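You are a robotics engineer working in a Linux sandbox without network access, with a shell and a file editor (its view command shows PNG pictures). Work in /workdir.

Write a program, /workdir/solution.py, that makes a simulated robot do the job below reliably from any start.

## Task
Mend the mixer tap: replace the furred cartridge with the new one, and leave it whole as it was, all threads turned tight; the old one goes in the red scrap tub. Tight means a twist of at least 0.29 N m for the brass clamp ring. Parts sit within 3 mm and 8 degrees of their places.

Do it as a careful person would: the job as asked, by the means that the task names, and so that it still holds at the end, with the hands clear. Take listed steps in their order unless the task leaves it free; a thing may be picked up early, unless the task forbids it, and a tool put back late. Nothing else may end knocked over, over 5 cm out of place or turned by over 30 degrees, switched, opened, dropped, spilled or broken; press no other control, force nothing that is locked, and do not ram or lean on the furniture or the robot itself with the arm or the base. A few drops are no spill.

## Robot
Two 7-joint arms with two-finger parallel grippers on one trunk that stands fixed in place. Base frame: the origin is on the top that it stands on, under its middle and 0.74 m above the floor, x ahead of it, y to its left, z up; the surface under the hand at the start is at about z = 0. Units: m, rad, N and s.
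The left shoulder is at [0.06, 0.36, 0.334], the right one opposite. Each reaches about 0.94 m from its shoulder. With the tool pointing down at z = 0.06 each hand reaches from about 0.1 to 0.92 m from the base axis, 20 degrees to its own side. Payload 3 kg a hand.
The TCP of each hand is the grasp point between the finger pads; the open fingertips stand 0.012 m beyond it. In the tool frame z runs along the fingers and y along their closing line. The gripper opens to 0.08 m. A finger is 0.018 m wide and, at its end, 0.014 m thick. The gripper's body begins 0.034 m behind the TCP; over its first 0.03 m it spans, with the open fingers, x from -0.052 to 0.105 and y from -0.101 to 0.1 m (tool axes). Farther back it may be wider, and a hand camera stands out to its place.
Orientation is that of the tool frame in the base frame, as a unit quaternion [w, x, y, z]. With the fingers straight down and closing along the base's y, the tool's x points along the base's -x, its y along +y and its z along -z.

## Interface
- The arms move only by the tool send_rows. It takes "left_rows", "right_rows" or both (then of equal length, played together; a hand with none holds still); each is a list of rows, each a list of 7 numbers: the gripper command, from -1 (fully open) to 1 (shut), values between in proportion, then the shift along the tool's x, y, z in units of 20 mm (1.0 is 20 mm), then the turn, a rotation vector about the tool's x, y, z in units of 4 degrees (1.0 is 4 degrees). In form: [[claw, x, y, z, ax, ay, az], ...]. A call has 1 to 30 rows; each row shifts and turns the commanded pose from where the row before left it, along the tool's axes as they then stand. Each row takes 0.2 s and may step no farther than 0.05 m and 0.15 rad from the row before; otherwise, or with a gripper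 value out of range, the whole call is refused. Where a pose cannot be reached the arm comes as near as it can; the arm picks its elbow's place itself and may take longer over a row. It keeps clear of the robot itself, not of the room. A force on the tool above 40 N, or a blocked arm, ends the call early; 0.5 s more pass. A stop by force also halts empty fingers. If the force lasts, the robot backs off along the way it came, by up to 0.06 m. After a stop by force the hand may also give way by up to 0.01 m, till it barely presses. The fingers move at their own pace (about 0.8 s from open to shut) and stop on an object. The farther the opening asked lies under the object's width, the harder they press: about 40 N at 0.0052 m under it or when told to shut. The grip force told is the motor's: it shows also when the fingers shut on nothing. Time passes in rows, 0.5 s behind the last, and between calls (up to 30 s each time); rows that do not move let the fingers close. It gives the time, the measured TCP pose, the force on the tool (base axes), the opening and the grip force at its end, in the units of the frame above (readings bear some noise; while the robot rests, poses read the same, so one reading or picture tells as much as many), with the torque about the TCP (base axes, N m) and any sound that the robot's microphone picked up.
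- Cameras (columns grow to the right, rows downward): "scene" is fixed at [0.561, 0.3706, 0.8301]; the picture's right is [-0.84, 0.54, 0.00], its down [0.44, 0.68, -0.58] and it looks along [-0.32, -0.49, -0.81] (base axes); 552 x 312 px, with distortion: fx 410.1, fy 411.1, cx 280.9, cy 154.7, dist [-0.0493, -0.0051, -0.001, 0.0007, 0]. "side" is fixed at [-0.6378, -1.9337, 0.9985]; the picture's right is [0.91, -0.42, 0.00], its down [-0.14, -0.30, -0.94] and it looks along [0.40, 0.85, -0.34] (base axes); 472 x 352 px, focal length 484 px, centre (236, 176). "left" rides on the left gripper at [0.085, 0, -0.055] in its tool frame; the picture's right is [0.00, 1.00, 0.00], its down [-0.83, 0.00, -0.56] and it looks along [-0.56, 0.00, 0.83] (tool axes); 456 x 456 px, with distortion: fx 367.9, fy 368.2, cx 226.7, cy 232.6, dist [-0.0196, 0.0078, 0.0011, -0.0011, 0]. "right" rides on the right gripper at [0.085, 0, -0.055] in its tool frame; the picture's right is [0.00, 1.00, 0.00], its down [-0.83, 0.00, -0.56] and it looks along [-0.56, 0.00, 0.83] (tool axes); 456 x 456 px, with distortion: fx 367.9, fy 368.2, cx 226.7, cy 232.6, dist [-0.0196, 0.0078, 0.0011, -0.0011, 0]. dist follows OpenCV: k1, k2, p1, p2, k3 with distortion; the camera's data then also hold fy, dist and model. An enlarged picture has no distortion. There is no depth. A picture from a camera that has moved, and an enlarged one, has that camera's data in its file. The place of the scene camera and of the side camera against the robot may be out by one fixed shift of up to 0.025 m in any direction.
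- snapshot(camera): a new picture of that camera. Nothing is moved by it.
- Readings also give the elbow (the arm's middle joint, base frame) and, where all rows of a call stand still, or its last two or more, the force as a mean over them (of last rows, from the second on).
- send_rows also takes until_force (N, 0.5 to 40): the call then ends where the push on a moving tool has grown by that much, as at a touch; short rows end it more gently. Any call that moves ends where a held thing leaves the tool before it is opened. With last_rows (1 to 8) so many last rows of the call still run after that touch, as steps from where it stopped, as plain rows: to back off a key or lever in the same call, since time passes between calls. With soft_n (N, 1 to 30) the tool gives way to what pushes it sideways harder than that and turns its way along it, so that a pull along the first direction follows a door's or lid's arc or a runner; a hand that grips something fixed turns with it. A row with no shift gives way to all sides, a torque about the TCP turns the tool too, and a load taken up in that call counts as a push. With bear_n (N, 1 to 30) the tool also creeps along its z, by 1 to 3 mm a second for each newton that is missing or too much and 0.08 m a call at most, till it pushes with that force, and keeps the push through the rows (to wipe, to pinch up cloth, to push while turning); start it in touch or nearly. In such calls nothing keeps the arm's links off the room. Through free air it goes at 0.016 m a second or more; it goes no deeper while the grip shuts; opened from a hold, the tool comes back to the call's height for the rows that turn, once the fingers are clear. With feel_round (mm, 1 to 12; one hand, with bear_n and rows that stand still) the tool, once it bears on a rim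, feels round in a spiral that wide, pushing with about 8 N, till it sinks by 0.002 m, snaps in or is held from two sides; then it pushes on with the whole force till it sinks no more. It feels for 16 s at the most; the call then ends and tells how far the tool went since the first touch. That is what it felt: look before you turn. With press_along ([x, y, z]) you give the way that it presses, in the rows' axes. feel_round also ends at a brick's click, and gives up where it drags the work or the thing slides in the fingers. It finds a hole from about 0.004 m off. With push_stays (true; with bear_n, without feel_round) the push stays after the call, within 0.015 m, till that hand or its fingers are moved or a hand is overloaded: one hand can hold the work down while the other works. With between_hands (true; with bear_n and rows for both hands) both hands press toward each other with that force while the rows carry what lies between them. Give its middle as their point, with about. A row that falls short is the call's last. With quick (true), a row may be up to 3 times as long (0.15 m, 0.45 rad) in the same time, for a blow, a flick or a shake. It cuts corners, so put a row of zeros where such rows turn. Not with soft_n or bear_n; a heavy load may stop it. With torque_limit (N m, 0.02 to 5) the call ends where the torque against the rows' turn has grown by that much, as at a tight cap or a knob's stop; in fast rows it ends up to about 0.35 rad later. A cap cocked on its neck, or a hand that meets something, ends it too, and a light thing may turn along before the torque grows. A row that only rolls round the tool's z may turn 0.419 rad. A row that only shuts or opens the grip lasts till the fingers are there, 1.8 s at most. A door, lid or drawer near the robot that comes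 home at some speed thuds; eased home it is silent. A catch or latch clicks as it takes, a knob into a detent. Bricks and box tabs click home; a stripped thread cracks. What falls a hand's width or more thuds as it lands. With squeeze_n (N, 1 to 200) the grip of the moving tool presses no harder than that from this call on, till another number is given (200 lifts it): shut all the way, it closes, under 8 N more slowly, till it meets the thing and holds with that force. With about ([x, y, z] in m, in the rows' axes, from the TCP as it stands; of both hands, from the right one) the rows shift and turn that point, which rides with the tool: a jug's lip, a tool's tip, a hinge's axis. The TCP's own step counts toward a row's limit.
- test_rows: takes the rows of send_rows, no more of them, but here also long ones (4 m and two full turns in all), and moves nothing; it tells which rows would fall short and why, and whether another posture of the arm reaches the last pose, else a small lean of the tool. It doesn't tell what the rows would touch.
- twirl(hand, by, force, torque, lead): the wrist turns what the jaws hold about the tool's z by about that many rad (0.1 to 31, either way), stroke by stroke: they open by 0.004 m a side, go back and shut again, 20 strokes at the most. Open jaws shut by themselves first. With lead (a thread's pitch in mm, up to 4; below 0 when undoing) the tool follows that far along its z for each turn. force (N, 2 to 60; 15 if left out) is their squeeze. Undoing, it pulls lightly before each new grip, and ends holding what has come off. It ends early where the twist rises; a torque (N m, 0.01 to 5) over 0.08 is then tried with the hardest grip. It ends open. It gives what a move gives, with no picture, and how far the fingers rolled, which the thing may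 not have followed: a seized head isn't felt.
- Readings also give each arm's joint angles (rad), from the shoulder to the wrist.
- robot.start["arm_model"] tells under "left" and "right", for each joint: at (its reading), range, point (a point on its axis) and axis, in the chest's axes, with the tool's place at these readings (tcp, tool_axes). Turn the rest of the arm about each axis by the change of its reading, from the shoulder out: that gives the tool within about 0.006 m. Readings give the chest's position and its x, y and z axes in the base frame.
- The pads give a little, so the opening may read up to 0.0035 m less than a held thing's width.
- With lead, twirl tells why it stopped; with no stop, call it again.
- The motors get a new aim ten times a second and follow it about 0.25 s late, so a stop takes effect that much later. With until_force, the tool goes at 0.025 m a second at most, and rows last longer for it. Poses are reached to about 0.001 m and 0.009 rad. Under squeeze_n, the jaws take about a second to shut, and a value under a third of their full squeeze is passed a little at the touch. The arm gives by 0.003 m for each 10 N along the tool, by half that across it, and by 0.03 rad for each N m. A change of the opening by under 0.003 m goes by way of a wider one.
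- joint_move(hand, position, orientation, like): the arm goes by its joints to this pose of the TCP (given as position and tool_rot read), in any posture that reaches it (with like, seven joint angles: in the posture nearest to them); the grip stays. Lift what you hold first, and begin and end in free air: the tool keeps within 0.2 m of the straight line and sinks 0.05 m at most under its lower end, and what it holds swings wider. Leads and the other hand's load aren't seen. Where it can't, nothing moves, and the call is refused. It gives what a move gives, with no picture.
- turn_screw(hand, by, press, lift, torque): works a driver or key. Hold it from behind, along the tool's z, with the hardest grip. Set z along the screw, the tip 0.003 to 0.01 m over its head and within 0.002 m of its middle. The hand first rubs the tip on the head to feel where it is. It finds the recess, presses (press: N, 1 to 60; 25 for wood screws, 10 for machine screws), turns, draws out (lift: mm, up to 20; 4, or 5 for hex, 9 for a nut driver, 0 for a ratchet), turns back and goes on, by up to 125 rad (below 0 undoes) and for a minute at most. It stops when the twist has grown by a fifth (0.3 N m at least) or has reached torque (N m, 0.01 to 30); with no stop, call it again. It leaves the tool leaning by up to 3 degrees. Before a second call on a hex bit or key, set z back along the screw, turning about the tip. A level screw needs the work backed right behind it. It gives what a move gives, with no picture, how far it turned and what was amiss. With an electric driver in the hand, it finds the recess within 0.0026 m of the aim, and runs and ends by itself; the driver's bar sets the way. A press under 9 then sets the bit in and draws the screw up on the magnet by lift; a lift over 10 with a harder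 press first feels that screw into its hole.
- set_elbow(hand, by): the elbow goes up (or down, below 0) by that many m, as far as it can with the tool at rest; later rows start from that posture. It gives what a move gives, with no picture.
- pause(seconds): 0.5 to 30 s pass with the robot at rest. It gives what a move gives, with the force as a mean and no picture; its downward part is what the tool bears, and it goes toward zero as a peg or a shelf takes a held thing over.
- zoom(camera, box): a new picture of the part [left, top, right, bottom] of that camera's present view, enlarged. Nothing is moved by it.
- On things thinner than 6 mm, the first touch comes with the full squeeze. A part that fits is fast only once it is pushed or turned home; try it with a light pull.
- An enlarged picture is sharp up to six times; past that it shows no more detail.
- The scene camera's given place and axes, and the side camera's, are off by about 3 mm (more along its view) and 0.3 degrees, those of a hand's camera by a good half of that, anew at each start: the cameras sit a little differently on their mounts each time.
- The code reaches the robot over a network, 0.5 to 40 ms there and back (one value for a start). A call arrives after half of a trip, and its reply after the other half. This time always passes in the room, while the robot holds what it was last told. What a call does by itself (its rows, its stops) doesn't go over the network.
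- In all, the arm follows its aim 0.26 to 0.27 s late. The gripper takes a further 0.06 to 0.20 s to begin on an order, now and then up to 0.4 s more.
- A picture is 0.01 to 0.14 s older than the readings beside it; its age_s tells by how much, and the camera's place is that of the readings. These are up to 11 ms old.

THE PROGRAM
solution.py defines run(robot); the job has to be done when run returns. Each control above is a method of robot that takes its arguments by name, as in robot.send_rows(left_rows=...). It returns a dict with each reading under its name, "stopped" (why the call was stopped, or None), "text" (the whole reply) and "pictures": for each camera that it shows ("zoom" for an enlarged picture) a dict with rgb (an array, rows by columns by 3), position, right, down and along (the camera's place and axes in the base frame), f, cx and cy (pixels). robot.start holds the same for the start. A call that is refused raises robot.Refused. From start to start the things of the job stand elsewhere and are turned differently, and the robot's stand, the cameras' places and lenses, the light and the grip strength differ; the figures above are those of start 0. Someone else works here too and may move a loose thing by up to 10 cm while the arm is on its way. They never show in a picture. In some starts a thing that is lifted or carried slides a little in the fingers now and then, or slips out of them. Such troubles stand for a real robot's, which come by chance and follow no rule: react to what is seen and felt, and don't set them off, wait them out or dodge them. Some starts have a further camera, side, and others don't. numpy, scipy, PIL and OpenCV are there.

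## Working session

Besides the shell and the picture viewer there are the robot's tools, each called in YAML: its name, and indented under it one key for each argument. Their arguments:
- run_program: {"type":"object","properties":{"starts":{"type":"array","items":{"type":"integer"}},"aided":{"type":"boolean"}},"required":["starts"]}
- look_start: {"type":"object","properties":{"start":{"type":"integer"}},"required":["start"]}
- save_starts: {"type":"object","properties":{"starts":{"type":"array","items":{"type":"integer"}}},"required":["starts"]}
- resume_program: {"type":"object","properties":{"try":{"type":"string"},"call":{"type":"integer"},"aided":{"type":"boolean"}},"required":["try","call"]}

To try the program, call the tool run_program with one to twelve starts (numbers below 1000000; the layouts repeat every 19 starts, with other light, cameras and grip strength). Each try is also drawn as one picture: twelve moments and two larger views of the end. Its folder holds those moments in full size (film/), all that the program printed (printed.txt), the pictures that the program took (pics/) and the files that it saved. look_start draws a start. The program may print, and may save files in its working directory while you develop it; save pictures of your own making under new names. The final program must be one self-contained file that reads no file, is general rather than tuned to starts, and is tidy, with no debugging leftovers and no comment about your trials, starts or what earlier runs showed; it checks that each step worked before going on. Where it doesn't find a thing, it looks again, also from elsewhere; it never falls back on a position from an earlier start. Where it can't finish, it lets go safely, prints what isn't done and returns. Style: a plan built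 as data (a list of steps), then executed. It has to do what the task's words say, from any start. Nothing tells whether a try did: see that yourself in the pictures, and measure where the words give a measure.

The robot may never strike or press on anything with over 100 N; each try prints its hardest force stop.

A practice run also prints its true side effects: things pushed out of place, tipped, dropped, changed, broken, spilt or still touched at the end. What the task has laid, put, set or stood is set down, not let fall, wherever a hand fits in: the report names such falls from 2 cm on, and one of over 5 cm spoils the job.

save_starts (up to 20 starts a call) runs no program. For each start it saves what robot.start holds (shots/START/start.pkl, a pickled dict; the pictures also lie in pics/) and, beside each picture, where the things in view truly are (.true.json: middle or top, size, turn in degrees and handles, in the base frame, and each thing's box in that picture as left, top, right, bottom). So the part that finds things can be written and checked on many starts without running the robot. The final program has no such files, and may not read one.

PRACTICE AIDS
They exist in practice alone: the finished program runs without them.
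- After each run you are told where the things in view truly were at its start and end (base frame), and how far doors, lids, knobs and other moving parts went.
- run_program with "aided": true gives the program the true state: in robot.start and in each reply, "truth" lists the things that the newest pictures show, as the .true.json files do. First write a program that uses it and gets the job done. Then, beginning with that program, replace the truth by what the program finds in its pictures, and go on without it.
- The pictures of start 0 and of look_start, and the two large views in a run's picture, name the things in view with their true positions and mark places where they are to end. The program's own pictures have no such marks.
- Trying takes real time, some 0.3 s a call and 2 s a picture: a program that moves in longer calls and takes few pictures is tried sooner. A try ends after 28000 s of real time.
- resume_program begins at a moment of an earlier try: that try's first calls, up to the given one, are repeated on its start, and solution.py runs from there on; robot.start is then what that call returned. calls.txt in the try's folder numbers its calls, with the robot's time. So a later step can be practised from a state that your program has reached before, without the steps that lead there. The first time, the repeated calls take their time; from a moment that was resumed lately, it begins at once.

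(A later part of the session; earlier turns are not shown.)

```bash
cd /workdir && cat src/50_room.py src/60_hand.py dev/trace.py dev/vis.py dev/ld.py dev/ed.py dev/sm.py
```

```text
# ---------------------------------------------------------------- the room

@dataclass
class Block:
    """An upright obstacle: all that is within a radius of a line on the table, up to a height."""
    start: np.ndarray
    end: np.ndarray
    radius: float
    top: float

    def distance(self, points):
        return distance_to_line(points[..., :2], self.start, self.end) - self.radius

    def hides(self, points, eye):
        """Which points on the table an eye cannot see for this block."""
        rise = min(self.top / eye[2], 1.0)
        far = points[..., :2] + (eye[:2] - points[..., :2]) * rise
        return np.any([distance_to_line(on, points[..., :2], far) < self.radius + 0.012
                       for on in np.linspace(self.start, self.end, 4)], axis=0)


def distance_to_line(points, start, end):
    along = end - start
    share = np.clip(np.sum((points - start) * along, axis=-1) / (np.sum(along * along, axis=-1) + 1e-12), 0, 1)
    return np.linalg.norm(points - start - share[..., None] * along, axis=-1)


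def hand_points(gap):
    """Points of the tool frame that span the underside of the gripper, its camera and its fingers."""
    body = [[x, y, -0.034] for x in np.linspace(-0.045, 0.045, 7) for y in np.linspace(-0.1, 0.1, 15)]
    camera = [[x, y, -0.034] for x in np.linspace(0.06, 0.105, 4) for y in np.linspace(-0.03, 0.03, 5)]
    fingers = [[x, side * (gap / 2 + y), z] for x in (-0.009, 0.009) for side in (-1, 1)
               for y, z in ((0.0, 0.012), (0.014, 0.012), (0.026, -0.015))]
    return np.array(body + camera + fingers)


class Room:
    """What stands on the table, as far as it has been seen."""
    CELL = 0.005

    def __init__(self, parts, shoulders):
        self.parts = parts
        self.tap = self.tub = None
        self.cells = patch((0.25, 0.0, 0.0), 0.7, self.CELL)
        self.bare = np.zeros(self.cells.shape[:2], bool)
        self.strange = np.zeros(self.cells.shape[:2])
        self.table_tint = None
        self.robot = [Block(at[:2] - (0.05, 0), at[:2], 0.12, 0.6) for at in shoulders]
        self.robot.append(Block(np.array([-0.12, 0.0]), np.array([0.01, 0.0]), 0.065, 0.3))

    def learn_table(self, views):
        ahead = patch((0.22, 0.0, 0.0), 0.14, 0.01)
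        self.table_tint = np.median(np.concatenate([tint(v.colours(ahead))[v.shows(ahead)] for v in views]), axis=0)

    def chart(self, views):
        """Notes where the table is bare. All else that is not known counts as a slope that rises from its edge."""
        covered = np.zeros_like(self.bare)
        for view in views:
            pixels = view.project(self.cells) / view.size
            seen = view.shows(self.cells) & ((pixels[..., 1] < 0.69) | (abs(pixels[..., 0] - 0.5) < 0.27))
            table = is_table(view.colours(self.cells, cv2.GaussianBlur(view.rgb, (0, 0), 1.2)), self.table_tint)
            hidden = np.any([block.hides(self.cells, view.eye) for block in self.blocks() + self.robot], axis=0)
            self.bare |= ndimage.binary_opening(seen & table & ~hidden, iterations=2)
            covered |= seen & ~table & ~hidden
        strange = ndimage.binary_opening(ndimage.binary_closing(covered, iterations=3) & ~self.bare)
        depth = ndimage.distance_transform_edt(strange) * self.CELL
        self.strange = np.where(strange, np.minimum(0.06 + 1.5 * depth, 0.27), 0.0)

    def avoid(self, place):
        self.bare &= np.linalg.norm(self.cells[..., :2] - place[:2], axis=-1) > 0.05

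    def index(self, points):
        index = np.round((points[..., :2] - self.cells[0, 0, :2]) / self.CELL).astype(int)
        return tuple(np.moveaxis(np.clip(index, 0, len(self.cells) - 1), -1, 0))

    def blocks(self, ignoring=()):
        """The known obstacles, but for the parts (or the words "tap" and "tub") that are to be ignored."""
        found = [part.block() for part in self.parts
                 if part.spot is not None and part.place not in ("hand", "lost") and part not in ignoring
                 and not (part.place == "tap" and "tap" in ignoring)]
        if self.tap is not None and "tap" not in ignoring:
            axis, spout, side = self.tap[:2], heading(self.tap[3]), heading(self.tap[3] + 90)
            found += [Block(axis + along * spout - 0.06 * side, axis + along * spout + 0.06 * side, 0.024, 0.018)
                      for along in (-0.038, 0.0, 0.038)]
            found += [Block(axis, axis, 0.029, 0.12), Block(axis, axis + 0.094 * spout, 0.015, 0.1)]
        if self.tub is not None and "tub" not in ignoring:
            along, side = heading(self.tub[3]), heading(self.tub[3] + 90)
            found += [Block(self.tub[:2] + y * side - 0.047 * along, self.tub[:2] + y * side + 0.047 * along, 0.023, TUB[2])
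                      for y in (-0.031, 0.0, 0.031)]
        return found

    def clearance(self, points, ignoring=()):
        """How far the points keep from what is known, and how deep they reach into what is not."""
        gaps = [np.maximum(block.distance(points), points[..., 2] - block.top).min() for block in self.blocks(ignoring)]
        return min(gaps, default=1.0), max(0.0, (self.strange[self.index(points)] - points[..., 2]).max())

    def is_free(self, part, spot):
        """Whether a part can lie there, on bare table and with room for the fingers."""
        points = placed(part.outline() * (1, 1, 0), spot)
        ring = spot[:2] + np.array([(part.radius + 0.02) * heading(angle) for angle in range(0, 360, 30)])
        return (self.bare[self.index(points)].all() and self.bare[self.index(ring)].all()
                and self.clearance(points, [part])[0] > 0.04)



# ---------------------------------------------------------------- moving and looking

OVER_TAP = 0.2
HUBS = ((0.24, -0.1), (0.27, 0.02), (0.33, -0.15))
VIEWPOINTS = (((0.33, 0.12, 0.58), -45, 28), ((0.21, -0.08, 0.58), -80, 26), ((0.28, -0.16, 0.52), -70, 24),
              ((0.5, 0.05, 0.56), -35, 26), ((0.42, 0.36, 0.58), 0, 26))
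ELBOW_SWING = 35.0


class Hand:
    """The working hand: it finds its way through the room, looks about and holds a part.

    The held part's foot is given in the tool frame; its twist is its yaw less the hand's.
    """

    def __init__(self, robot, arm, room):
        self.robot, self.arm, self.room = robot, arm, room
        self.mount = np.zeros(6)
        self.held = None
        self.foot = np.zeros(3)
        self.twist = 0.0
        self.opening = 0.08

    def points(self, poses):
        """Points that span the hand and its load, at each of these poses."""
        own = hand_points(self.opening)
        if self.held:
            own = np.r_[own, self.foot + self.held.outline() @ (DOWN @ turn_z(self.twist)).T]
        return np.array([pose[:3] + own @ axes(pose).T for pose in poses])

    def pose_for(self, spot, yaw):
        """The pose at which the held part stands on a spot."""
        pose = pose_at(spot, spot[2], yaw)
        pose[:3] -= axes(pose) @ self.foot
        return pose

    def held_spot(self, pose):
        return np.r_[pose[:3] + axes(pose) @ self.foot, pose[3] + self.twist]

    def yaws(self, xy):
        """The yaws to try at a place, the easiest first."""
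        natural = self.arm.natural_yaw(xy)
        return [natural + self.arm.outward * turn for turn in sorted(range(-150, 121, 10), key=lambda t: abs(t + 2))]

    def routes(self, goal):
        """Ways to a pose that clear the known obstacles: up, across (straight or by a hub) and down."""
        here = self.arm.aim
        for hub in (None, *HUBS):
            for z in sorted({max(here[2], goal[2], least) for least in (0.15, OVER_TAP, 0.26, 0.34)}):
                across = [changed(here, z=z), changed(goal, z=z)]
                if hub:
                    across[1:1] = [pose_at(hub, z, yaw) for yaw in (here[3], goal[3])]
                known, strange = self.room.clearance(self.points(subdivide(across, 0.015, 8)))
                if known > 0.011 and (strange == 0 or z >= 0.26):
                    yield across + [goal]
                    break

    def find_way(self, choices, ignoring=()):
        """The first choice (a list of poses) that is clear and in reach, and the route to it; None if there is none.

        Choices that come near something unknown, or tightly past something known, are tried last.
        """
        doubtful = []

        def ranked():
            for choice in choices:
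                known, strange = self.room.clearance(self.points(subdivide(choice, 0.02, 8)), ignoring)
                if known > 0.01 and strange == 0:
                    yield choice
                elif known > 0.002:
                    doubtful.append((strange + 5 * max(0.01 - known, 0), choice))
            yield from (choice for _, choice in sorted(doubtful, key=lambda entry: entry[0]))

        for choice in islice(ranked(), 60):
            play = [changed(choice[-1], yaw=choice[-1][3] + turn) for turn in (4, -4)]
            near = norm(choice[0][:2] - self.arm.aim[:2]) < 0.004 and abs(choice[0][3] - self.arm.aim[3]) < 6
            for route in [[choice[0]]] if near else self.routes(choice[0]):
                if not self.arm.rehearse(route + choice[1:] + play)[1]:
                    return choice, route
        return None

    def go(self, choices, ignoring=(), purpose="there"):
        """Goes to the first pose of the first choice that can be carried out, and gives that choice."""
        choices = list(choices)
        self.mend_posture()
        for attempt in range(3):
            way = self.find_way(choices, ignoring)
            if way and self.follow(way[1]):
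                return way[0]
            if (attempt and not way) or not (self.go_to_hub() or way):
                break
        raise NoWay(f"no way {purpose}")

    def go_to_hub(self):
        for hub in HUBS:
            way = self.find_way([[pose_at(hub, 0.32, self.arm.natural_yaw(hub))]])
            if way and self.follow(way[1]):
                self.mend_posture(tolerance=0.0)
                return True
        return False

    def mend_posture(self, tolerance=0.5):
        """Brings the elbow back to its place if it has wandered off."""
        if self.arm.aim[2] >= OVER_TAP + 0.06:
            joints = self.arm.posture(self.arm.aim, ELBOW_SWING)
            if joints is not None and abs(joints - self.arm.read("joint angles")).max() > tolerance:
                self.arm.jump(self.arm.aim, joints)

    def follow(self, path, **options):
        """Goes along a path through free air. Tells whether all of it was in reach."""
        arrived = self.arm.move(*path, **options)
        self.check_hold()
        if self.arm.stopped:
            raise Trouble(self.arm.stopped)
        return arrived

    def move(self, *path, **options):
        if not self.follow(path, **options):
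            raise Trouble("a pose was out of reach")

    def feel_down(self, z, force=3.0, step=0.001):
        """Goes straight down, till z or a touch. Tells whether it touched."""
        arrived = self.arm.move(changed(self.arm.aim, z=z), step=step, until_force=force)
        self.check_hold()
        return not arrived

    def bear(self, force):
        """Presses down for a moment, giving way to the sides."""
        self.arm.hold_still(7, bear_n=force, soft_n=1.5)
        self.arm.aim = self.arm.pose
        self.check_hold()

    def rise(self, z):
        if self.arm.aim[2] < z - 0.001:
            self.move(changed(self.arm.aim, z=min(z, self.arm.aim[2] + 0.012)), step=0.004)
            self.move(changed(self.arm.aim, z=z), step=0.015)

    def open(self, gap):
        self.held, self.opening = None, min(gap, 0.08)
        self.arm.fingers(self.opening)

    def shut_on(self, width):
        """Shuts the fingers, and tells whether they stand as wide as they should."""
        self.arm.fingers(0.0)
        return -0.0036 < self.arm.gap - width < 0.003

    def take_hold(self, part, width):
        pose = self.arm.pose
        self.held, self.opening, part.place = part, width, "hand"
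        self.foot = axes(pose).T @ (part.spot[:3] - pose[:3]) * (1, 0, 1)
        self.twist = wrap(part.spot[3] - pose[3])

    def check_hold(self):
        if self.held and self.arm.gap < self.opening - 0.005:
            part, self.held = self.held, None
            part.place, part.spot = "lost", self.held_spot(self.arm.pose) * (1, 1, 0, 1)
            raise Lost(f"the {part.name} has left the fingers")

    def look_at_load(self):
        """Notes how the held part has slid in the fingers. Tells whether it is still seen to hang straight."""
        view = self.snapshot()
        self.check_hold()
        shift, turn, seen = measure_in_hand(view, self.held, self.arm.pose, self.foot, self.twist)
        if seen > 0.7 and (norm(shift) > 0.002 or abs(turn) > 2.5):
            self.foot, self.twist = self.foot + shift, self.twist + turn
        return seen > 0.6

    def snapshot(self):
        self.arm.hold_still()
        return View(self.robot.snapshot(camera=self.arm.side)["pictures"][self.arm.side], self.mount)

    def zoom(self, view, point, radius):
        reply = self.robot.zoom(camera=self.arm.side, box=view.box_round(point, radius))
        return View(reply["pictures"]["zoom"], self.mount)

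    def look_down_on(self, xy, height, turn=0.0):
        """A picture of a place on the table, from about that height."""
        def poses():
            for back, yaw in product((0.05, 0.15), self.yaws(xy)[:9:2]):
                pose = pose_at(np.asarray(xy)[:2] - back * heading(yaw + turn), height, yaw + turn, 24 - 100 * back)
                yield [np.r_[pose[:3] - axes(pose) @ CAMERA_AT, pose[3:]]]

        self.go(poses(), purpose="to a viewpoint")
        return self.snapshot()

    def look_from(self, eye, yaw, pitch):
        pose = pose_at(eye, eye[2], yaw, pitch)
        pose[:3] -= axes(pose) @ CAMERA_AT
        joints = self.arm.posture(pose, ELBOW_SWING)
        if self.arm.aim[2] < 0.3:
            self.go_to_hub()
        if joints is None or self.arm.aim[2] < 0.3 or not self.arm.jump(pose, joints):
            self.go([[pose]], purpose="to a viewpoint")
        return self.snapshot()

    def views(self, near=None):
        """Pictures of the table, one by one: of a given place first, then from all viewpoints that are in reach."""
        looks = [] if near is None else [partial(self.look_down_on, near, 0.36), partial(self.look_down_on, near, 0.42, -60)]
        for look in looks + [partial(self.look_from, *viewpoint) for viewpoint in VIEWPOINTS]:
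            try:
                yield look()
            except NoWay:
                continue



# ======== development tracing
import builtins, pickle, time, traceback
np.set_printoptions(precision=4, suppress=True, linewidth=200)
_log=open('log.txt','w'); _T={}; _pics=[]; _tag=['']; _n=[0]; _t=[0.0]
def log(*a): builtins.print(f'[{_n[0]} {_t[0]:.0f}s]',*a,file=_log,flush=True)
_NAMES={'lever':'mixer lever'}
def print(*a):
    log('##',*a)
    if a[0].startswith((' ','Not','The')): builtins.print(*a)
def true_spot(part):
    t=_T.get(_NAMES.get(part.name,part.name))
    if t is None: return None
    yaw=t['yaw']-90; c=np.array(t['centre'][:2])
    if part.handle: c=c-0.0335*heading(yaw)
    return np.r_[c,t['foot_top_z'][0],yaw]
class _Robot:
    def __init__(s,r): s.r=r; s.start=r.start; s.Refused=r.Refused
    def __getattr__(s,name):
        def call(**k):
            try: rep=getattr(s.r,name)(**k)
            except s.r.Refused as e: log('REFUSED',name,str(e)[:200]); raise
            _n[0]+=1; _t[0]=rep.get('time',_t[0])
            for t in rep.get('truth') or []:
                if 'tilt' not in t or 'centre' not in t: continue
                o=_T.get(t['name']); h=_job[0].hand.held
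                if o and norm(np.array(o['centre'])-t['centre'])>0.006 and not(h and _NAMES.get(h.name,h.name)==t['name']) and (o['centre'][2]<0.05 or t['centre'][2]<0.05): log('MOVED',t['name'],o['centre'],'->',t['centre'],t['yaw'],'tilt',t['tilt'])
                _T[t['name']]=t
            if name in('snapshot','zoom'):
                j=_job[0]; pic=dict(list(rep['pictures'].values())[0]); pic['rgb']=cv2.imencode('.png',np.asarray(pic['rgb'],np.uint8))[1]
                with open('pics.pkl','ab') as f: pickle.dump(dict(n=_n[0],tag=_tag[0],kind=name,pic=pic,pose=j.arm.pose,gap=j.arm.gap,mount=j.hand.mount,truth=rep.get('truth'),held=j.hand.held and j.hand.held.name,foot=j.hand.foot,twist=j.hand.twist,tap=j.room.tap,tint=j.room.table_tint,spots={p.name:(p.place,p.spot) for p in j.parts.values()}),f)
            elif name=='test_rows':
                if 'fall short' in rep['text']: log('   test:',rep['text'][rep['text'].index('fall short'):][:130])
            elif 'left_position' in rep:
                o={a:b for a,b in k.items() if not a.endswith('rows') and a not in('position','orientation','like','hand')}
                rows=k.get('left_rows',[]); w,x,y,z=rep['left_tool_rot']
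                e=(Rotation.from_quat([x,y,z,w])*Rotation.from_matrix(DOWN)).as_euler('ZYX',degrees=True)
                log('    ',name[:4],len(rows),o or '',np.array(rep['left_position']),e.round(1),'F',rep.get('left_mean force',rep['left_ft_force']),'T',rep['left_wrist_torque'][2],'gap',rep['left_finger_gap'],('gf',rep['left_finger_force']) if 'squeeze_n' in k and rows[0][0]==1 else '',('STOP '+rep['stopped'][:160]) if rep['stopped'] else '',('HEARD '+str(rep['heard'])) if rep.get('heard') else '', ('q'+str(np.round(rep['left_joint angles'],1))) if len(rows)>4 and not o or name=='joint_move' else '', rep['text'][:400].replace('\n',' ') if 'feel_round' in k else '')
            return rep
        return call
_job=[None]; _init=Job.__init__
def _new(s,robot): _job[0]=s; _init(s,robot)
Job.__init__=_new
def _tr(part):
    t=_T.get(_NAMES.get(part.name,part.name)); return None if t is None else (true_spot(part),t['tilt'])
def _wrapf(name,show):
    f=globals()[name]
    def g(*a):
        r=f(*a)
        try: log(name,*show(a,r))
        except Exception as e: log('TRACE',name,repr(e))
        return r
    globals()[name]=g
def _hand(a,r):
    v,part,pose,foot,twist=a; t=_tr(part)
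    return part.name,'shift',(1000*r[0]).round(1),round(r[1],1),'seen',round(r[2],2),*(() if t is None else ('true',(1000*(axes(pose).T@(t[0][:3]-pose[:3])-foot)).round(1),round(wrap(t[0][3]-pose[3]-twist),1),'tilt',t[1]))
_wrapf('measure_in_hand',_hand)
_wrapf('measure',lambda a,r:(a[1].name,r[0],'seen',round(r[1],2),'was',a[1].spot,'true',_tr(a[1])))
_wrapf('measure_on_tap',lambda a,r:(a[1].name,'rise',round(1000*r[0],1),'seen',round(r[1],2),'true',_tr(a[1])))
_wrapf('find_tub',lambda a,r:(r,_T.get('red scrap tub',{}).get('centre')))
_wrapf('adjust_tap',lambda a,r:(len(a[0]),r))
_wrapf('find_plates',lambda a,r:([(round(s,1),p.round(3)) for s,p in r],))
def _tagged(cls,name):
    f=getattr(cls,name)
    def g(s,*a):
        old=_tag[0]; _tag[0]=name+''.join(' '+x.name for x in a if isinstance(x,Part))
        try: return f(s,*a)
        finally:
            _tag[0]=old
            if name=='find_window': log('window',s.window)
    setattr(cls,name,g)
for _m in ('sees_on_tap','find','pick_up','find_tub','over_tub','find_window'): _tagged(Job,_m)
_tagged(Hand,'look_at_load')
_run=run
def run(robot):
    try: _run(_Robot(robot))
    except Exception: log(traceback.format_exc()); raise
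import sys; sys.path.insert(0,'/workdir/dev'); from ld import *; G=load(); globals().update(G)
from PIL import Image
np.set_printoptions(precision=2,suppress=True,linewidth=170)
PARTS={p.name:p for p in make_parts().values()}
def tspot(r,name):
    t=r['tr'].get({'lever':'mixer lever'}.get(name,name))
    if t is None: return None
    yaw=t['yaw']-90; c=np.array(t['centre'][:2])
    if name=='lever': c=c-0.0335*heading(yaw)
    if 'cartridge' in name: c=c-0.0015*heading(yaw)
    return np.r_[c,t['foot_top_z'][0],yaw]
def draw(view,shape,turn,origin,hidden=None,sc=1,col=(0,255,0)):
    im=cv2.resize(view.rgb.astype(np.uint8),None,fx=sc,fy=sc,interpolation=cv2.INTER_CUBIC); P=shape.points@turn.T+origin
    seen=shape.in_sight(shape.points,(view.eye-origin)@turn)
    if hidden: seen&=~hidden(P)
    for u in (view.project(P[seen])+0.5)*sc-0.5: cv2.circle(im,tuple(np.int32(np.round(u*16))),12,col,-1,cv2.LINE_AA,4)
    return im
def mont(ims,cols,size=None):
    if size: ims=[cv2.resize(i,(size,size),interpolation=cv2.INTER_AREA) for i in ims]
    ims=ims+[0*ims[0]]*(-len(ims)%cols)
    Image.fromarray(np.vstack([np.hstack(ims[k:k+cols]) for k in range(0,len(ims),cols)])).save('/tmp/m.png')
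import pickle,glob,os
def load(*names):
    src=''.join(open(f).read() for f in sorted(glob.glob('/workdir/src/*.py')))
    g={'__name__':'sol'}; import sys,types
    m=types.ModuleType('sol'); sys.modules['sol']=m; exec(compile(src,'sol','exec'),m.__dict__); return m.__dict__
def d14(s): return pickle.load(open(f'/workdir/runs/014_start{s}/data.pkl','rb'))
S14=(0,1,2,4,5,11,12,17)
import cv2,numpy as np
def pics(path):
    out=[]
    with open(f'/workdir/runs/{path}/pics.pkl','rb') as f:
        while True:
            try: r=pickle.load(f)
            except EOFError: return out
            r['pic']['rgb']=cv2.imdecode(r['pic']['rgb'],1); r['run']=path; r['tr']={t['name']:t for t in r['truth'] or []}; out.append(r)
import re
def sub(f,a,b,cnt=1):
    f='/workdir/src/'+f+'.py'; s=open(f).read(); assert a in s,(f,a); open(f,'w').write(s.replace(a,b,cnt))
def subdef(f,name,new):
    f='/workdir/src/'+f+'.py'; s=open(f).read(); m=re.search(r'^( *)def '+name+r'\(',s,re.M); assert m,(f,name)
    i=m.start(); ind=m.group(1)
    m2=re.compile(r'\n\n+(?='+ind+r'(?:def |@|# ---|class )|\S)|\n*\Z').search(s,i)
    new=new.strip('\n')
    open(f,'w').write(s[:i]+new+s[m2.start():] if new else s[:i]+s[m2.end():])
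import sys,re,glob
for f in sorted(glob.glob(f'/workdir/runs/{sys.argv[1]}_start*/log.txt')):
    L=open(f).read().split('\n'); print('==',f.split('/')[-2]); steps=[]
    for i,l in enumerate(L):
        if re.search(r'## [a-zA-Z]',l): steps.append(re.match(r'\[(\d+) (\d+)s',l).group(2))
        if 'SLID' in l: print('  ',L[i-1][:150])
        elif '##  ' in l: print('  ',l[:120])
        elif 'HEARD' in l and not re.search('pop|snap',l): print('  ',l[:14],l[l.index('HEARD'):][:90])
        elif re.search(r'\] (find|close) ',l):
            n=[float(x) for x in re.findall(r'-?\d+\.\d*',l[:l.index('{')])][:8]
            if abs(n[0]-n[4])+abs(n[1]-n[5])>0.004: print('   MOVED',l[:l.index('{')])
    print('  times',' '.join(steps),'tests failed',sum('test:' in l for l in L))
```

```bash
cd /workdir && grep -v '^\[[0-9]* [0-9]*s\]      ' runs/019_start1/log.txt | cut -c1-230 | grep -v 'test:' 
```

```text
[0 0s] ## move the other arm out of the way
[1 2s] ## find the tap, the tub and the new cartridge
[4 7s] find_plates [(np.float64(5.7), array([0.772, 0.11 , 0.   , 2.862])), (np.float64(5.5), array([ 0.753,  0.131,  0.   , 85.347])), (np.float64(5.4), array([ -0.041,  -0.031,   0.   , 127.073])), (np.float64(5.3), array([  0.7
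[4 7s] find_tub [ 0.3433 -0.044   0.     95.8261] None
[7 14s] find_plates [(np.float64(7.8), array([   0.06,   -0.2 ,    0.  , -180.  ])), (np.float64(6.5), array([-0.056, -0.441,  0.   , 90.   ])), (np.float64(5.9), array([  0.549,  -0.334,   0.   , 109.722])), (np.float64(5.6), arr
[8 14s] find_tub [ 0.3424 -0.0417  0.     95.7538] None
[59 30s] adjust_tap 3 (array([ 0.0599, -0.1999,  0.0003, -0.0074]), array([ 0.0027, -0.0008,  0.0007,  0.0007,  0.0014, -0.0002]))
[59 30s] ## take off the lever
[105 55s] measure_in_hand lever shift [ 1.3  0.  -0.6] 1.8 seen 0.98 true [-0.6  0.5  0.8] -0.2 tilt 0
[110 63s] ## take off the chrome dome
[124 85s] measure_in_hand chrome dome shift [ 1.8  0.  -1.1] 0.0 seen 0.87 true [ 0.1 -0.5 -0.4] -0.3 tilt 0
[129 94s] ## take off the red stop ring
[147 114s] measure_in_hand red stop ring shift [ 0.5  0.  -0.5] 0.0 seen 0.99 true [-0.8  0.2  0.4] -0.0 tilt 0
[152 122s] ## unscrew the brass clamp ring
[164 133s] window (np.float64(-99.02389045529216), np.float64(-31.02389045529216))
[272 280s] measure_in_hand brass clamp ring shift [-0.7  0.  -0.2] 0.0 seen 1.0 true [-0.7  0.1  0.8] 67.7 tilt 0
[277 288s] ## put the furred cartridge in the scrap tub
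[293 309s] find_tub [ 0.3456 -0.0411  0.     95.9956] [0.345, -0.04, 0.02]
[300 316s] measure_in_hand furred cartridge shift [ 1.2  0.  -0.3] 0.0 seen 0.9 true [-0.3  1.4  0.4] 0.5 tilt 0
[307 325s] ## look at the new cartridge
[312 329s] measure new cartridge [  0.2371   0.0188   0.     208.    ] seen 0.99 was [0.2339 0.0179 0.     0.    ] true (array([   0.236,    0.018,    0.   , -152.   ]), 0)
[312 329s] ## fit the new cartridge
[318 338s] measure new cartridge [  0.2367   0.0187   0.     208.    ] seen 1.0 was [  0.2371   0.0188   0.     208.    ] true (array([   0.236,    0.018,    0.   , -152.   ]), 0)
[328 353s] measure_in_hand new cartridge shift [ 0.   0.  -0.7] 0.0 seen 0.89 true [0.1 0.9 0.1] 0.2 tilt 0
[339 370s] measure_on_tap new cartridge rise 0.5 seen 0.94 true (array([ 0.061, -0.2  ,  0.081,  1.   ]), 0)
[339 370s] ## set the brass clamp ring on its thread
[345 378s] measure brass clamp ring [0.3387 0.1003 0.     0.    ] seen 1.0 was [  0.3388   0.1009   0.     -61.5866] true (array([0.339, 0.1  , 0.   , 6.   ]), 0)
[356 392s] measure_in_hand brass clamp ring shift [ 0.3  0.  -0.4] 0.0 seen 1.0 true [ 0.4 -0.4 -0.1] 5.8 tilt 0
[367 410s] measure_on_tap brass clamp ring rise 4.4 seen 0.84 true (array([  0.06,  -0.2 ,   0.11, -21.  ]), 0)
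[367 410s] ## tighten the brass clamp ring
[513 582s] ##   tightened to 0.39 N m
[519 587s] measure_on_tap brass clamp ring rise 0.3 seen 0.86 true (array([  0.06 ,  -0.2  ,   0.105, -42.   ]), 0)
[519 587s] ## fit the red stop ring
[525 593s] measure red stop ring [ 0.1384 -0.0592  0.      0.    ] seen 1.0 was [ 0.1382 -0.06    0.      1.0462] true (array([ 0.139, -0.059,  0.   ,  1.   ]), 0)
[534 603s] measure_in_hand red stop ring shift [-0.6  0.   0.2] 0.0 seen 0.98 true [-0.9  0.2  0.5] 0.8 tilt 0
[546 621s] measure_on_tap red stop ring rise 0.4 seen 0.82 true (array([ 0.06 , -0.2  ,  0.121, 10.   ]), 0)
[546 621s] ## fit the chrome dome
[552 627s] measure chrome dome [ 0.201  -0.1209  0.      0.    ] seen 0.96 was [  0.2011  -0.1198   0.     -13.6534] true (array([  0.201,  -0.121,   0.   , -14.   ]), 0)
[563 639s] measure_in_hand chrome dome shift [ 2.2  0.  -1.3] 0.0 seen 0.91 true [ 0.3 -0.2  0.1] -13.3 tilt 0
[575 659s] measure_on_tap chrome dome rise 1.0 seen 0.89 true (array([ 0.06 , -0.2  ,  0.103, 10.   ]), 0)
[575 659s] ## fit the lever
[582 666s] measure lever [  0.3199  -0.22     0.     -25.4054] seen 0.98 was [  0.32    -0.2196   0.     -25.784 ] true (array([  0.3196,  -0.2198,   0.    , -25.    ]), 0)
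[593 681s] measure_in_hand lever shift [0.6 0.  0. ] 7.9 seen 0.91 true [0.4 0.1 0. ] 0.2 tilt 0
[604 695s] measure_on_tap lever rise 0.2 seen 0.77 true (array([ 0.0598, -0.2003,  0.14  , -8.    ]), 0)
[604 695s] ## take the hand away
[607 700s] ## The tap is mended.
```

```bash
cd /workdir && grep -v '^\[[0-9]* [0-9]*s\]      ' runs/019_start7/log.txt | cut -c1-230 | grep -v 'test:'; ls runs/019_start7
```

```text
[0 0s] ## move the other arm out of the way
[1 3s] ## find the tap, the tub and the new cartridge
[4 8s] find_plates [(np.float64(7.8), array([   0.337,    0.001,    0.   , -180.   ])), (np.float64(7.0), array([  0.745,   0.117,   0.   , -97.722])), (np.float64(6.7), array([  0.728,   0.114,   0.   , -31.862])), (np.float64(6.
[5 8s] find_tub None None
[8 15s] find_plates [(np.float64(8.1), array([ 0.337, -0.   ,  0.   ,  0.   ])), (np.float64(6.7), array([ 0.55 , -0.351,  0.   , 15.615])), (np.float64(6.0), array([  -0.014,   -0.453,    0.   , -175.51 ])), (np.float64(5.7), arr
[9 15s] find_tub [ 0.0561 -0.1594  0.     96.3269] None
[29 34s] adjust_tap 4 (array([   0.3403,    0.0001,   -0.    , -179.9192]), array([ 0.0002,  0.0014,  0.0009, -0.001 , -0.0013, -0.0006]))
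[29 34s] ## take off the lever
[43 55s] measure_in_hand lever shift [ 0.   0.  -0.4] -0.2 seen 0.87 true [-0.5 -0.5 -0.1] 0.1 tilt 0
[48 64s] ## take off the chrome dome
[63 83s] measure_in_hand chrome dome shift [ 1.8  0.  -1.4] 0.0 seen 0.93 true [-0.4 -0.5 -0.4] -0.1 tilt 0
[68 92s] ## take off the red stop ring
[82 110s] measure_in_hand red stop ring shift [-0.2  0.  -0.2] 0.0 seen 1.0 true [-0.2 -0.3 -0.2] 0.1 tilt 0
[87 119s] ## unscrew the brass clamp ring
[98 128s] window (np.float64(-186.09738571353614), np.float64(81.90261428646387))
[152 219s] measure_in_hand brass clamp ring shift [-0.   0.  -1.3] 0.0 seen 1.0 true [ 0.5  0.1 -0.8] 112.5 tilt 0
[157 228s] ## put the furred cartridge in the scrap tub
[179 247s] find_tub [ 0.0561 -0.1614  0.     96.1694] [0.055, -0.16, 0.02]
[185 252s] measure_in_hand furred cartridge shift [ 0.2  0.  -1.7] 0.0 seen 0.85 true [ 1.  -1.7 -0.1] 0.1 tilt 0
[192 262s] ## look at the new cartridge
[197 266s] measure new cartridge [  0.2078  -0.0412   0.     351.    ] seen 1.0 was [ 0.2088 -0.039   0.      0.    ] true (array([ 0.209, -0.041,  0.   , -9.   ]), 0)
[197 266s] ## fit the new cartridge
[204 273s] measure new cartridge [  0.2072  -0.0405   0.     352.    ] seen 0.99 was [  0.2078  -0.0412   0.     351.    ] true (array([ 0.209, -0.041,  0.   , -9.   ]), 0)
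[217 290s] measure_in_hand new cartridge shift [ 1.   0.  -1.7] 0.0 seen 0.88 true [1.1 1.8 0.7] 17.7 tilt 1
[222 298s] ##   the new cartridge has to be taken anew
[230 310s] measure new cartridge [ 0.2007 -0.1205  0.     77.    ] seen 0.96 was [ 0.201  -0.1206  0.     58.3158] true (array([ 0.201, -0.119,  0.   , 76.   ]), 0)
[235 313s] measure new cartridge [ 0.2008 -0.1206  0.     77.    ] seen 0.97 was [ 0.2007 -0.1205  0.     77.    ] true (array([ 0.201, -0.119,  0.   , 76.   ]), 0)
[245 326s] measure_in_hand new cartridge shift [ 0.4  0.  -0.6] 0.0 seen 0.9 true [ 0.6 -1.2 -0.4] -0.1 tilt 0
[260 347s] measure_on_tap new cartridge rise 1.2 seen 0.95 true (array([   0.339,    0.   ,    0.081, -180.   ]), 0)
[260 347s] ## set the brass clamp ring on its thread
[266 354s] measure brass clamp ring [0.4805 0.2585 0.     0.    ] seen 1.0 was [  0.4807   0.2585   0.     133.4705] true (array([   0.48 ,    0.259,    0.   , -114.   ]), 0)
[276 366s] measure_in_hand brass clamp ring shift [0.1 0.  0. ] 0.0 seen 1.0 true [0.9 0.4 0. ] -114.2 tilt 0
[286 383s] measure_on_tap brass clamp ring rise 5.1 seen 0.86 true (array([  0.34,   0.  ,   0.11, -92.  ]), 0)
[286 383s] ## tighten the brass clamp ring
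[432 534s] ##   tightened to 0.41 N m
[438 539s] measure_on_tap brass clamp ring rise 0.7 seen 0.84 true (array([   0.34 ,    0.   ,    0.105, -115.   ]), 0)
[438 539s] ## fit the red stop ring
[444 546s] measure red stop ring [0.3617 0.1405 0.     0.    ] seen 1.0 was [   0.3617    0.1403    0.     -174.0765] true (array([   0.362,    0.141,    0.   , -174.   ]), 0)
[454 557s] measure_in_hand red stop ring shift [-0.2  0.  -0.1] 0.0 seen 0.98 true [-0.1 -0.3 -0.1] -174.0 tilt 0
[464 572s] measure_on_tap red stop ring rise 0.6 seen 0.84 true (array([   0.34 ,    0.001,    0.121, -150.   ]), 0)
[464 572s] ## fit the chrome dome
[470 577s] measure chrome dome [ 0.28   -0.1608  0.      0.    ] seen 0.93 was [   0.2799   -0.1589    0.     -224.8627] true (array([   0.28 ,   -0.161,    0.   , -225.   ]), 0)
[481 590s] measure_in_hand chrome dome shift [ 2.7  0.  -1.6] 0.0 seen 0.8 true [ 0.8  0.3 -0.4] 135.5 tilt 0
[494 610s] measure_on_tap chrome dome rise 1.2 seen 0.91 true (array([   0.34 ,    0.   ,    0.103, -207.   ]), 0)
[494 610s] ## fit the lever
[500 616s] measure lever [   0.4412    0.1812    0.     -213.7178] seen 0.91 was [   0.4408    0.1817    0.     -213.1318] true (array([   0.4411,    0.1818,    0.    , -213.    ]), 0)
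[510 628s] measure_in_hand lever shift [ 1.4  0.  -0.8] 0.6 seen 0.91 true [ 1.  -0.4  1.1] 0.8 tilt 0
[522 645s] measure_on_tap lever rise 0.1 seen 0.85 true (array([   0.3405,    0.    ,    0.132 , -180.    ]), 4)
[522 645s] ## take the hand away
[525 649s] ## The tap is mended.
calls.txt
film
film.png
log.txt
pics
pics.pkl
printed.txt
solution.py
```

```bash
cd /workdir && sed -n '/## fit the lever/,$p' runs/019_start7/log.txt | cut -c1-260; sed -n '/## fit the lever/,$p' runs/019_start1/log.txt | cut -c1-260;  sed -n '/## take off the lever/,/## take off the chrome/p' runs/019_start7/log.txt | cut -c1-260
```

```text
[494 610s] ## fit the lever
[495 613s]      send 1 {'squeeze_n': 200} [0.3393 0.0008 0.1974] [-52.5  -0.2  -0.2] F [-0.23, -0.01, 0.06] T 0.03 gap 0.0665     
[497 615s]      send 9  [0.4392 0.1834 0.0999] [-35.3   0.4  -0.1] F [-0.2, 0.6, 0.7] T -0.01 gap 0.0665    q[-0.9  0.4  1.2  2.6 -0.8  0.5  0.4] 
[498 616s]      send 2  [0.4392 0.1833 0.1   ] [-35.3   0.3   0. ] F [-0.23, -0.04, 0.33] T -0.01 gap 0.0665     
[500 616s] measure lever [   0.4412    0.1812    0.     -213.7178] seen 0.91 was [   0.4408    0.1817    0.     -213.1318] true (array([   0.4411,    0.1818,    0.    , -213.    ]), 0)
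[501 618s]      send 6  [0.4385 0.1832 0.0488] [-35.2   0.3   0. ] F [0.9, 0.4, 0.3] T -0.01 gap 0.0665    q[-0.6  0.5  0.9  2.6 -1.   0.4  0.5] 
[502 619s]      send 1  [0.4406 0.1815 0.0511] [-35.3   0.3   0. ] F [-0.2, 1.1, 0.2] T 0.03 gap 0.0665     
[503 621s]      send 8 {'until_force': 4} [0.4418 0.1814 0.0136] [-35.3   0.3   0. ] F [0.1, -0.2, -1.2] T -0.01 gap 0.0665     
[504 623s]      send 1 {'squeeze_n': 200} [0.4418 0.1815 0.0135] [-35.3   0.3   0. ] F [0.23, 0.15, 0.07] T -0.01 gap 0.0413 ('gf', 37.6)    
[505 624s]      send 3  [0.4412 0.1816 0.0254] [-35.3   0.3   0. ] F [-0.3, 0.2, -1.4] T 0.0 gap 0.0413     
[506 625s]      send 3  [0.4425 0.182  0.0625] [-35.3   0.3   0. ] F [0.6, -0.3, -0.9] T 0.0 gap 0.0413     
[508 628s]      send 10  [0.3404 0.0005 0.1977] [-1.5 -0.1  0.1] F [0.1, -0.2, -1.4] T 0.01 gap 0.0413    q[-1.2  0.1  2.1  2.5 -0.2  0.7  1. ] 
[509 628s]      send 2  [0.3407 0.0009 0.1976] [-1.4  0.   0.1] F [-0.17, -0.32, -0.67] T -0.01 gap 0.0413     
[510 628s] measure_in_hand lever shift [ 1.4  0.  -0.8] 0.6 seen 0.91 true [ 1.  -0.4  1.1] 0.8 tilt 0
[511 630s]      send 2  [0.3415 0.0014 0.1863] [-1.4  0.1  0.1] F [-0.9, 0.7, 0.1] T 0.02 gap 0.0413     
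[512 630s]      send 1  [0.3405 0.     0.1876] [-1.4  0.   0.1] F [0.4, 0.0, -1.7] T 0.0 gap 0.0413     
[513 635s]      send 27 {'until_force': 3.0} [0.3409 0.0003 0.1647] [-1.4  0.1  0.1] F [0.6, -1.0, -1.0] T 0.0 gap 0.0413  STOP stopped in row 18 (left hand): the force on the tool changed by as much as was asked; the commanded pose now lies on the row's line,
[514 637s]      send 7 {'bear_n': 5.0, 'soft_n': 1.5} [ 0.3411 -0.0004  0.1553] [-1.4  0.   0.1] F [1.27, -0.13, -0.37] T 0.03 gap 0.0413     
[515 638s]      send 5 {'until_force': 3.0} [0.3411 0.     0.1533] [-1.4  0.   0.1] F [0.4, 0.5, -0.7] T 0.02 gap 0.0413  STOP stopped in row 4 (left hand): the force on the tool changed by as much as was asked; the commanded pose now lies on the row's line, a
[516 640s]      send 7 {'bear_n': 14.0, 'soft_n': 1.5} [0.3409 0.0002 0.1522] [-1.4  0.1 -0. ] F [-0.39, 1.0, 11.8] T -0.01 gap 0.0413   HEARD snap  
[517 641s]      send 1 {'squeeze_n': 200} [0.3409 0.0002 0.1522] [-1.4  0.1  0.1] F [0.15, -0.23, 0.34] T -0.03 gap 0.0602   HEARD pop  
[518 643s]      send 3  [0.3396 0.0011 0.1598] [-1.4  0.1  0.1] F [-0.2, 0.6, 0.7] T 0.01 gap 0.0602     
[519 644s]      send 3  [0.3403 0.0016 0.1964] [-1.4  0.1  0.1] F [0.8, 0.1, 0.5] T -0.02 gap 0.0602     
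[520 645s]      send 2  [0.3401 0.0013 0.1964] [-1.4  0.1  0.1] F [0.28, -0.03, 0.05] T 0.01 gap 0.0602     
[522 645s] measure_on_tap lever rise 0.1 seen 0.85 true (array([   0.3405,    0.    ,    0.132 , -180.    ]), 4)
[522 645s] ## take the hand away
[523 647s]      send 1 {'squeeze_n': 200} [0.3402 0.0013 0.1964] [-1.7  0.1  0.1] F [0.35, -0.05, -0.06] T -0.02 gap 0.0723     
[524 648s]      send 1 {'squeeze_n': 200} [0.3402 0.0013 0.1963] [-1.7  0.1  0.1] F [-0.14, -0.05, -0.29] T -0.03 gap 0.08     
[525 649s]      send 3  [0.3408 0.001  0.2751] [-1.6  0.1 -0. ] F [0.4, -0.6, -0.1] T -0.03 gap 0.08     
[525 649s] ## The tap is mended.
[575 659s] ## fit the lever
[576 662s]      send 1 {'squeeze_n': 200} [ 0.0611 -0.1998  0.1943] [-70.3   0.4   0.3] F [0.12, -0.01, -0.08] T 0.02 gap 0.0657     
[577 662s]    test: fall short: row 1, 2, 3, 4, 5, 6, 7, 8, 9, 10, 11 (row 1: the arm would meet the other arm; short by 0.025 m and 0.017 rad; anothe
[579 666s]      send 16  [ 0.3219 -0.2181  0.0972] [-55.5   0.6   0.2] F [0.1, -0.6, 0.6] T -0.03 gap 0.0657    q[ 0.3  0.9  0.9  1.8 -0.9  0.9  0.7] 
[580 666s]      send 2  [ 0.3219 -0.218   0.0976] [-55.5   0.5   0.1] F [0.26, -0.15, 0.25] T 0.02 gap 0.0657     
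[582 666s] measure lever [  0.3199  -0.22     0.     -25.4054] seen 0.98 was [  0.32    -0.2196   0.     -25.784 ] true (array([  0.3196,  -0.2198,   0.    , -25.    ]), 0)
[583 669s]      send 6  [ 0.3214 -0.215   0.0451] [-55.5   0.5   0.1] F [0.1, -0.7, 0.3] T 0.01 gap 0.0657    q[ 0.4  1.   0.9  1.8 -1.   0.9  0.7] 
[584 670s]      send 1  [ 0.3197 -0.2202  0.0514] [-55.5  -0.    0.4] F [0.0, -0.3, -0.5] T 0.05 gap 0.0657     
[585 672s]      send 8 {'until_force': 4} [ 0.3206 -0.2202  0.0144] [-55.5   0.    0.3] F [-0.1, 0.5, 0.2] T 0.01 gap 0.0657     
[586 674s]      send 1 {'squeeze_n': 200} [ 0.3205 -0.2201  0.014 ] [-55.5   0.    0.3] F [-0.01, 0.31, 0.18] T 0.03 gap 0.0409 ('gf', 34.1)    
[587 675s]      send 3  [ 0.3202 -0.2198  0.0257] [-55.5   0.    0.3] F [-0.1, 0.6, -0.6] T 0.01 gap 0.0409     
[588 676s]      send 3  [ 0.3198 -0.2193  0.0635] [-55.5   0.    0.3] F [0.5, 0.7, -1.7] T 0.03 gap 0.0409     
[589 676s]    test: fall short: row 4, 5, 6, 7, 8, 9, 10, 11, 12 (row 4: the arm would meet the other arm; short by 0.019 m and 0.035 rad; another pos
[591 680s]      send 19  [ 0.0599 -0.1999  0.1979] [-30.4   0.1   0.1] F [-0.1, -0.1, -0.4] T 0.02 gap 0.0409    q[ 0.5  0.5  1.2  2.1 -0.6  0.9  1.4] 
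[592 681s]      send 2  [ 0.0602 -0.1996  0.198 ] [-30.4   0.1   0.1] F [-0.23, -0.06, -1.04] T 0.0 gap 0.0409     
[593 681s] measure_in_hand lever shift [0.6 0.  0. ] 7.9 seen 0.91 true [0.4 0.1 0. ] 0.2 tilt 0
[594 683s]      send 2  [ 0.06   -0.2     0.1861] [-37.9   0.3   0. ] F [-1.2, 0.2, -0.3] T -0.03 gap 0.0409     
[595 684s]      send 1  [ 0.0609 -0.2009  0.1867] [-37.9  -0.3   0.1] F [-0.1, 0.3, -1.2] T 0.0 gap 0.0409     
[596 684s]      send 1  [ 0.0607 -0.2006  0.1887] [-38.4   0.3   0. ] F [-0.5, -0.2, -0.9] T -0.01 gap 0.0409     
[597 688s]      send 26 {'until_force': 3.0} [ 0.0611 -0.2009  0.165 ] [-38.4   0.1   0.1] F [-0.2, 1.6, 0.3] T -0.01 gap 0.0409  STOP stopped in row 18 (left hand): the force on the tool changed by as much as was asked; the commanded pose now lies on the row'
[598 690s]      send 7 {'bear_n': 14.0, 'soft_n': 1.5} [ 0.0606 -0.2006  0.1537] [-38.5   0.1  -0. ] F [-0.92, 0.1, 5.2] T 0.02 gap 0.0409     
[599 692s]      send 1 {'squeeze_n': 200} [ 0.0606 -0.2006  0.1538] [-38.4   0.1   0.1] F [0.07, -0.23, 0.34] T 0.0 gap 0.06     
[600 693s]      send 3  [ 0.0606 -0.2005  0.164 ] [-38.4   0.1   0.1] F [0.1, 0.2, 0.0] T -0.01 gap 0.06     
[601 694s]      send 3  [ 0.0604 -0.1998  0.1983] [-38.4   0.1   0.1] F [-0.1, -0.5, -0.7] T 0.0 gap 0.06     
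[602 695s]      send 2  [ 0.0602 -0.1999  0.1982] [-38.4   0.1   0.1] F [-0.37, -0.17, -0.22] T 0.01 gap 0.06     
[604 695s] measure_on_tap lever rise 0.2 seen 0.77 true (array([ 0.0598, -0.2003,  0.14  , -8.    ]), 0)
[604 695s] ## take the hand away
[605 698s]      send 1 {'squeeze_n': 200} [ 0.0602 -0.1999  0.1982] [-38.4   0.1   0.1] F [-0.29, -0.11, -0.17] T 0.01 gap 0.0717     
[606 699s]      send 1 {'squeeze_n': 200} [ 0.0602 -0.1999  0.1981] [-38.4   0.1   0.1] F [0.1, -0.16, -0.09] T -0.01 gap 0.0801     
[607 700s]      send 3  [ 0.0599 -0.1992  0.277 ] [-38.4   0.1  -0. ] F [0.2, -0.1, 0.1] T 0.02 gap 0.0801     
[607 700s] ## The tap is mended.
[29 34s] ## take off the lever
[30 36s]      send 1 {'squeeze_n': 200} [ 0.3372 -0.001   0.271 ] [-152.2    9.9   -0. ] F [-0.33, -0.14, 0.01] T 0.0 gap 0.0618     
[32 41s]      send 23  [ 0.3394 -0.0012  0.2015] [-2.1  0.3 -0.1] F [-0.5, -0.1, -0.2] T 0.01 gap 0.0618    q[-0.9  0.2  1.8  2.5 -0.3  0.7  1.1] 
[33 42s]      send 1  [ 0.3395 -0.0011  0.1917] [-2.1  0.3 -0.1] F [0.3, -0.1, -0.4] T -0.01 gap 0.0618     
[34 43s]      send 1  [0.3399 0.0005 0.1904] [-2.1 -0.2  0.2] F [0.7, 0.0, 0.7] T -0.02 gap 0.0618     
[35 45s]      send 8 {'until_force': 4} [ 0.3404 -0.0001  0.1528] [-2.1 -0.2  0.2] F [0.7, -1.2, -0.2] T -0.04 gap 0.0618     
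[36 46s]      send 1 {'squeeze_n': 200} [0.3404 0.0001 0.1528] [-2.1 -0.2  0.2] F [0.04, 0.12, 0.15] T 0.03 gap 0.041 ('gf', 37.9)    
[37 49s]      send 10 {'until_force': 25} [0.3406 0.0013 0.1717] [-2.1 -0.2  0.2] F [0.3, -0.1, -1.4] T 0.02 gap 0.041   HEARD pop  
[38 50s]      send 3  [0.3397 0.0009 0.1858] [-2.1 -0.2  0.1] F [1.2, -0.1, -0.1] T 0.0 gap 0.041     
[39 51s]      send 1  [0.3403 0.0001 0.2004] [-2.1 -0.2  0.2] F [0.2, 0.3, -1.0] T 0.01 gap 0.041     
[41 54s]      send 10  [0.4411 0.1803 0.0749] [-35.4   0.    0.1] F [0.1, -0.8, -0.8] T 0.01 gap 0.041    q[-0.8  0.5  1.1  2.6 -1.   0.6  0.5] 
[42 55s]      send 2  [0.4401 0.1803 0.0747] [-35.3   0.    0.1] F [0.09, -0.03, -1.08] T 0.01 gap 0.041     
[43 55s] measure_in_hand lever shift [ 0.   0.  -0.4] -0.2 seen 0.87 true [-0.5 -0.5 -0.1] 0.1 tilt 0
[44 58s]      send 11 {'until_force': 3.0} [0.4407 0.1806 0.0203] [-35.3   0.    0. ] F [-0.5, 0.4, -1.0] T -0.02 gap 0.041     
[45 60s]      send 14 {'until_force': 3.0} [0.4409 0.1816 0.0142] [-35.3  -0.1   0.1] F [-0.7, -0.2, 0.6] T 0.03 gap 0.041  STOP stopped in row 8 (left hand): the force on the tool changed by as much as was asked; the commanded pose now lies on the row's line,
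[46 61s]      send 1 {'squeeze_n': 200} [0.4409 0.1816 0.0142] [-35.3  -0.1   0.1] F [0.3, 0.09, 0.25] T -0.02 gap 0.0602     
[47 62s]      send 3  [0.4404 0.1819 0.0259] [-35.3  -0.1   0.1] F [-0.3, -0.8, 0.1] T 0.01 gap 0.0602     
[48 64s]      send 4  [0.4399 0.1817 0.0823] [-35.3  -0.1   0.1] F [-0.3, 0.6, -0.1] T -0.03 gap 0.0602     
[48 64s] ## take off the chrome dome
```

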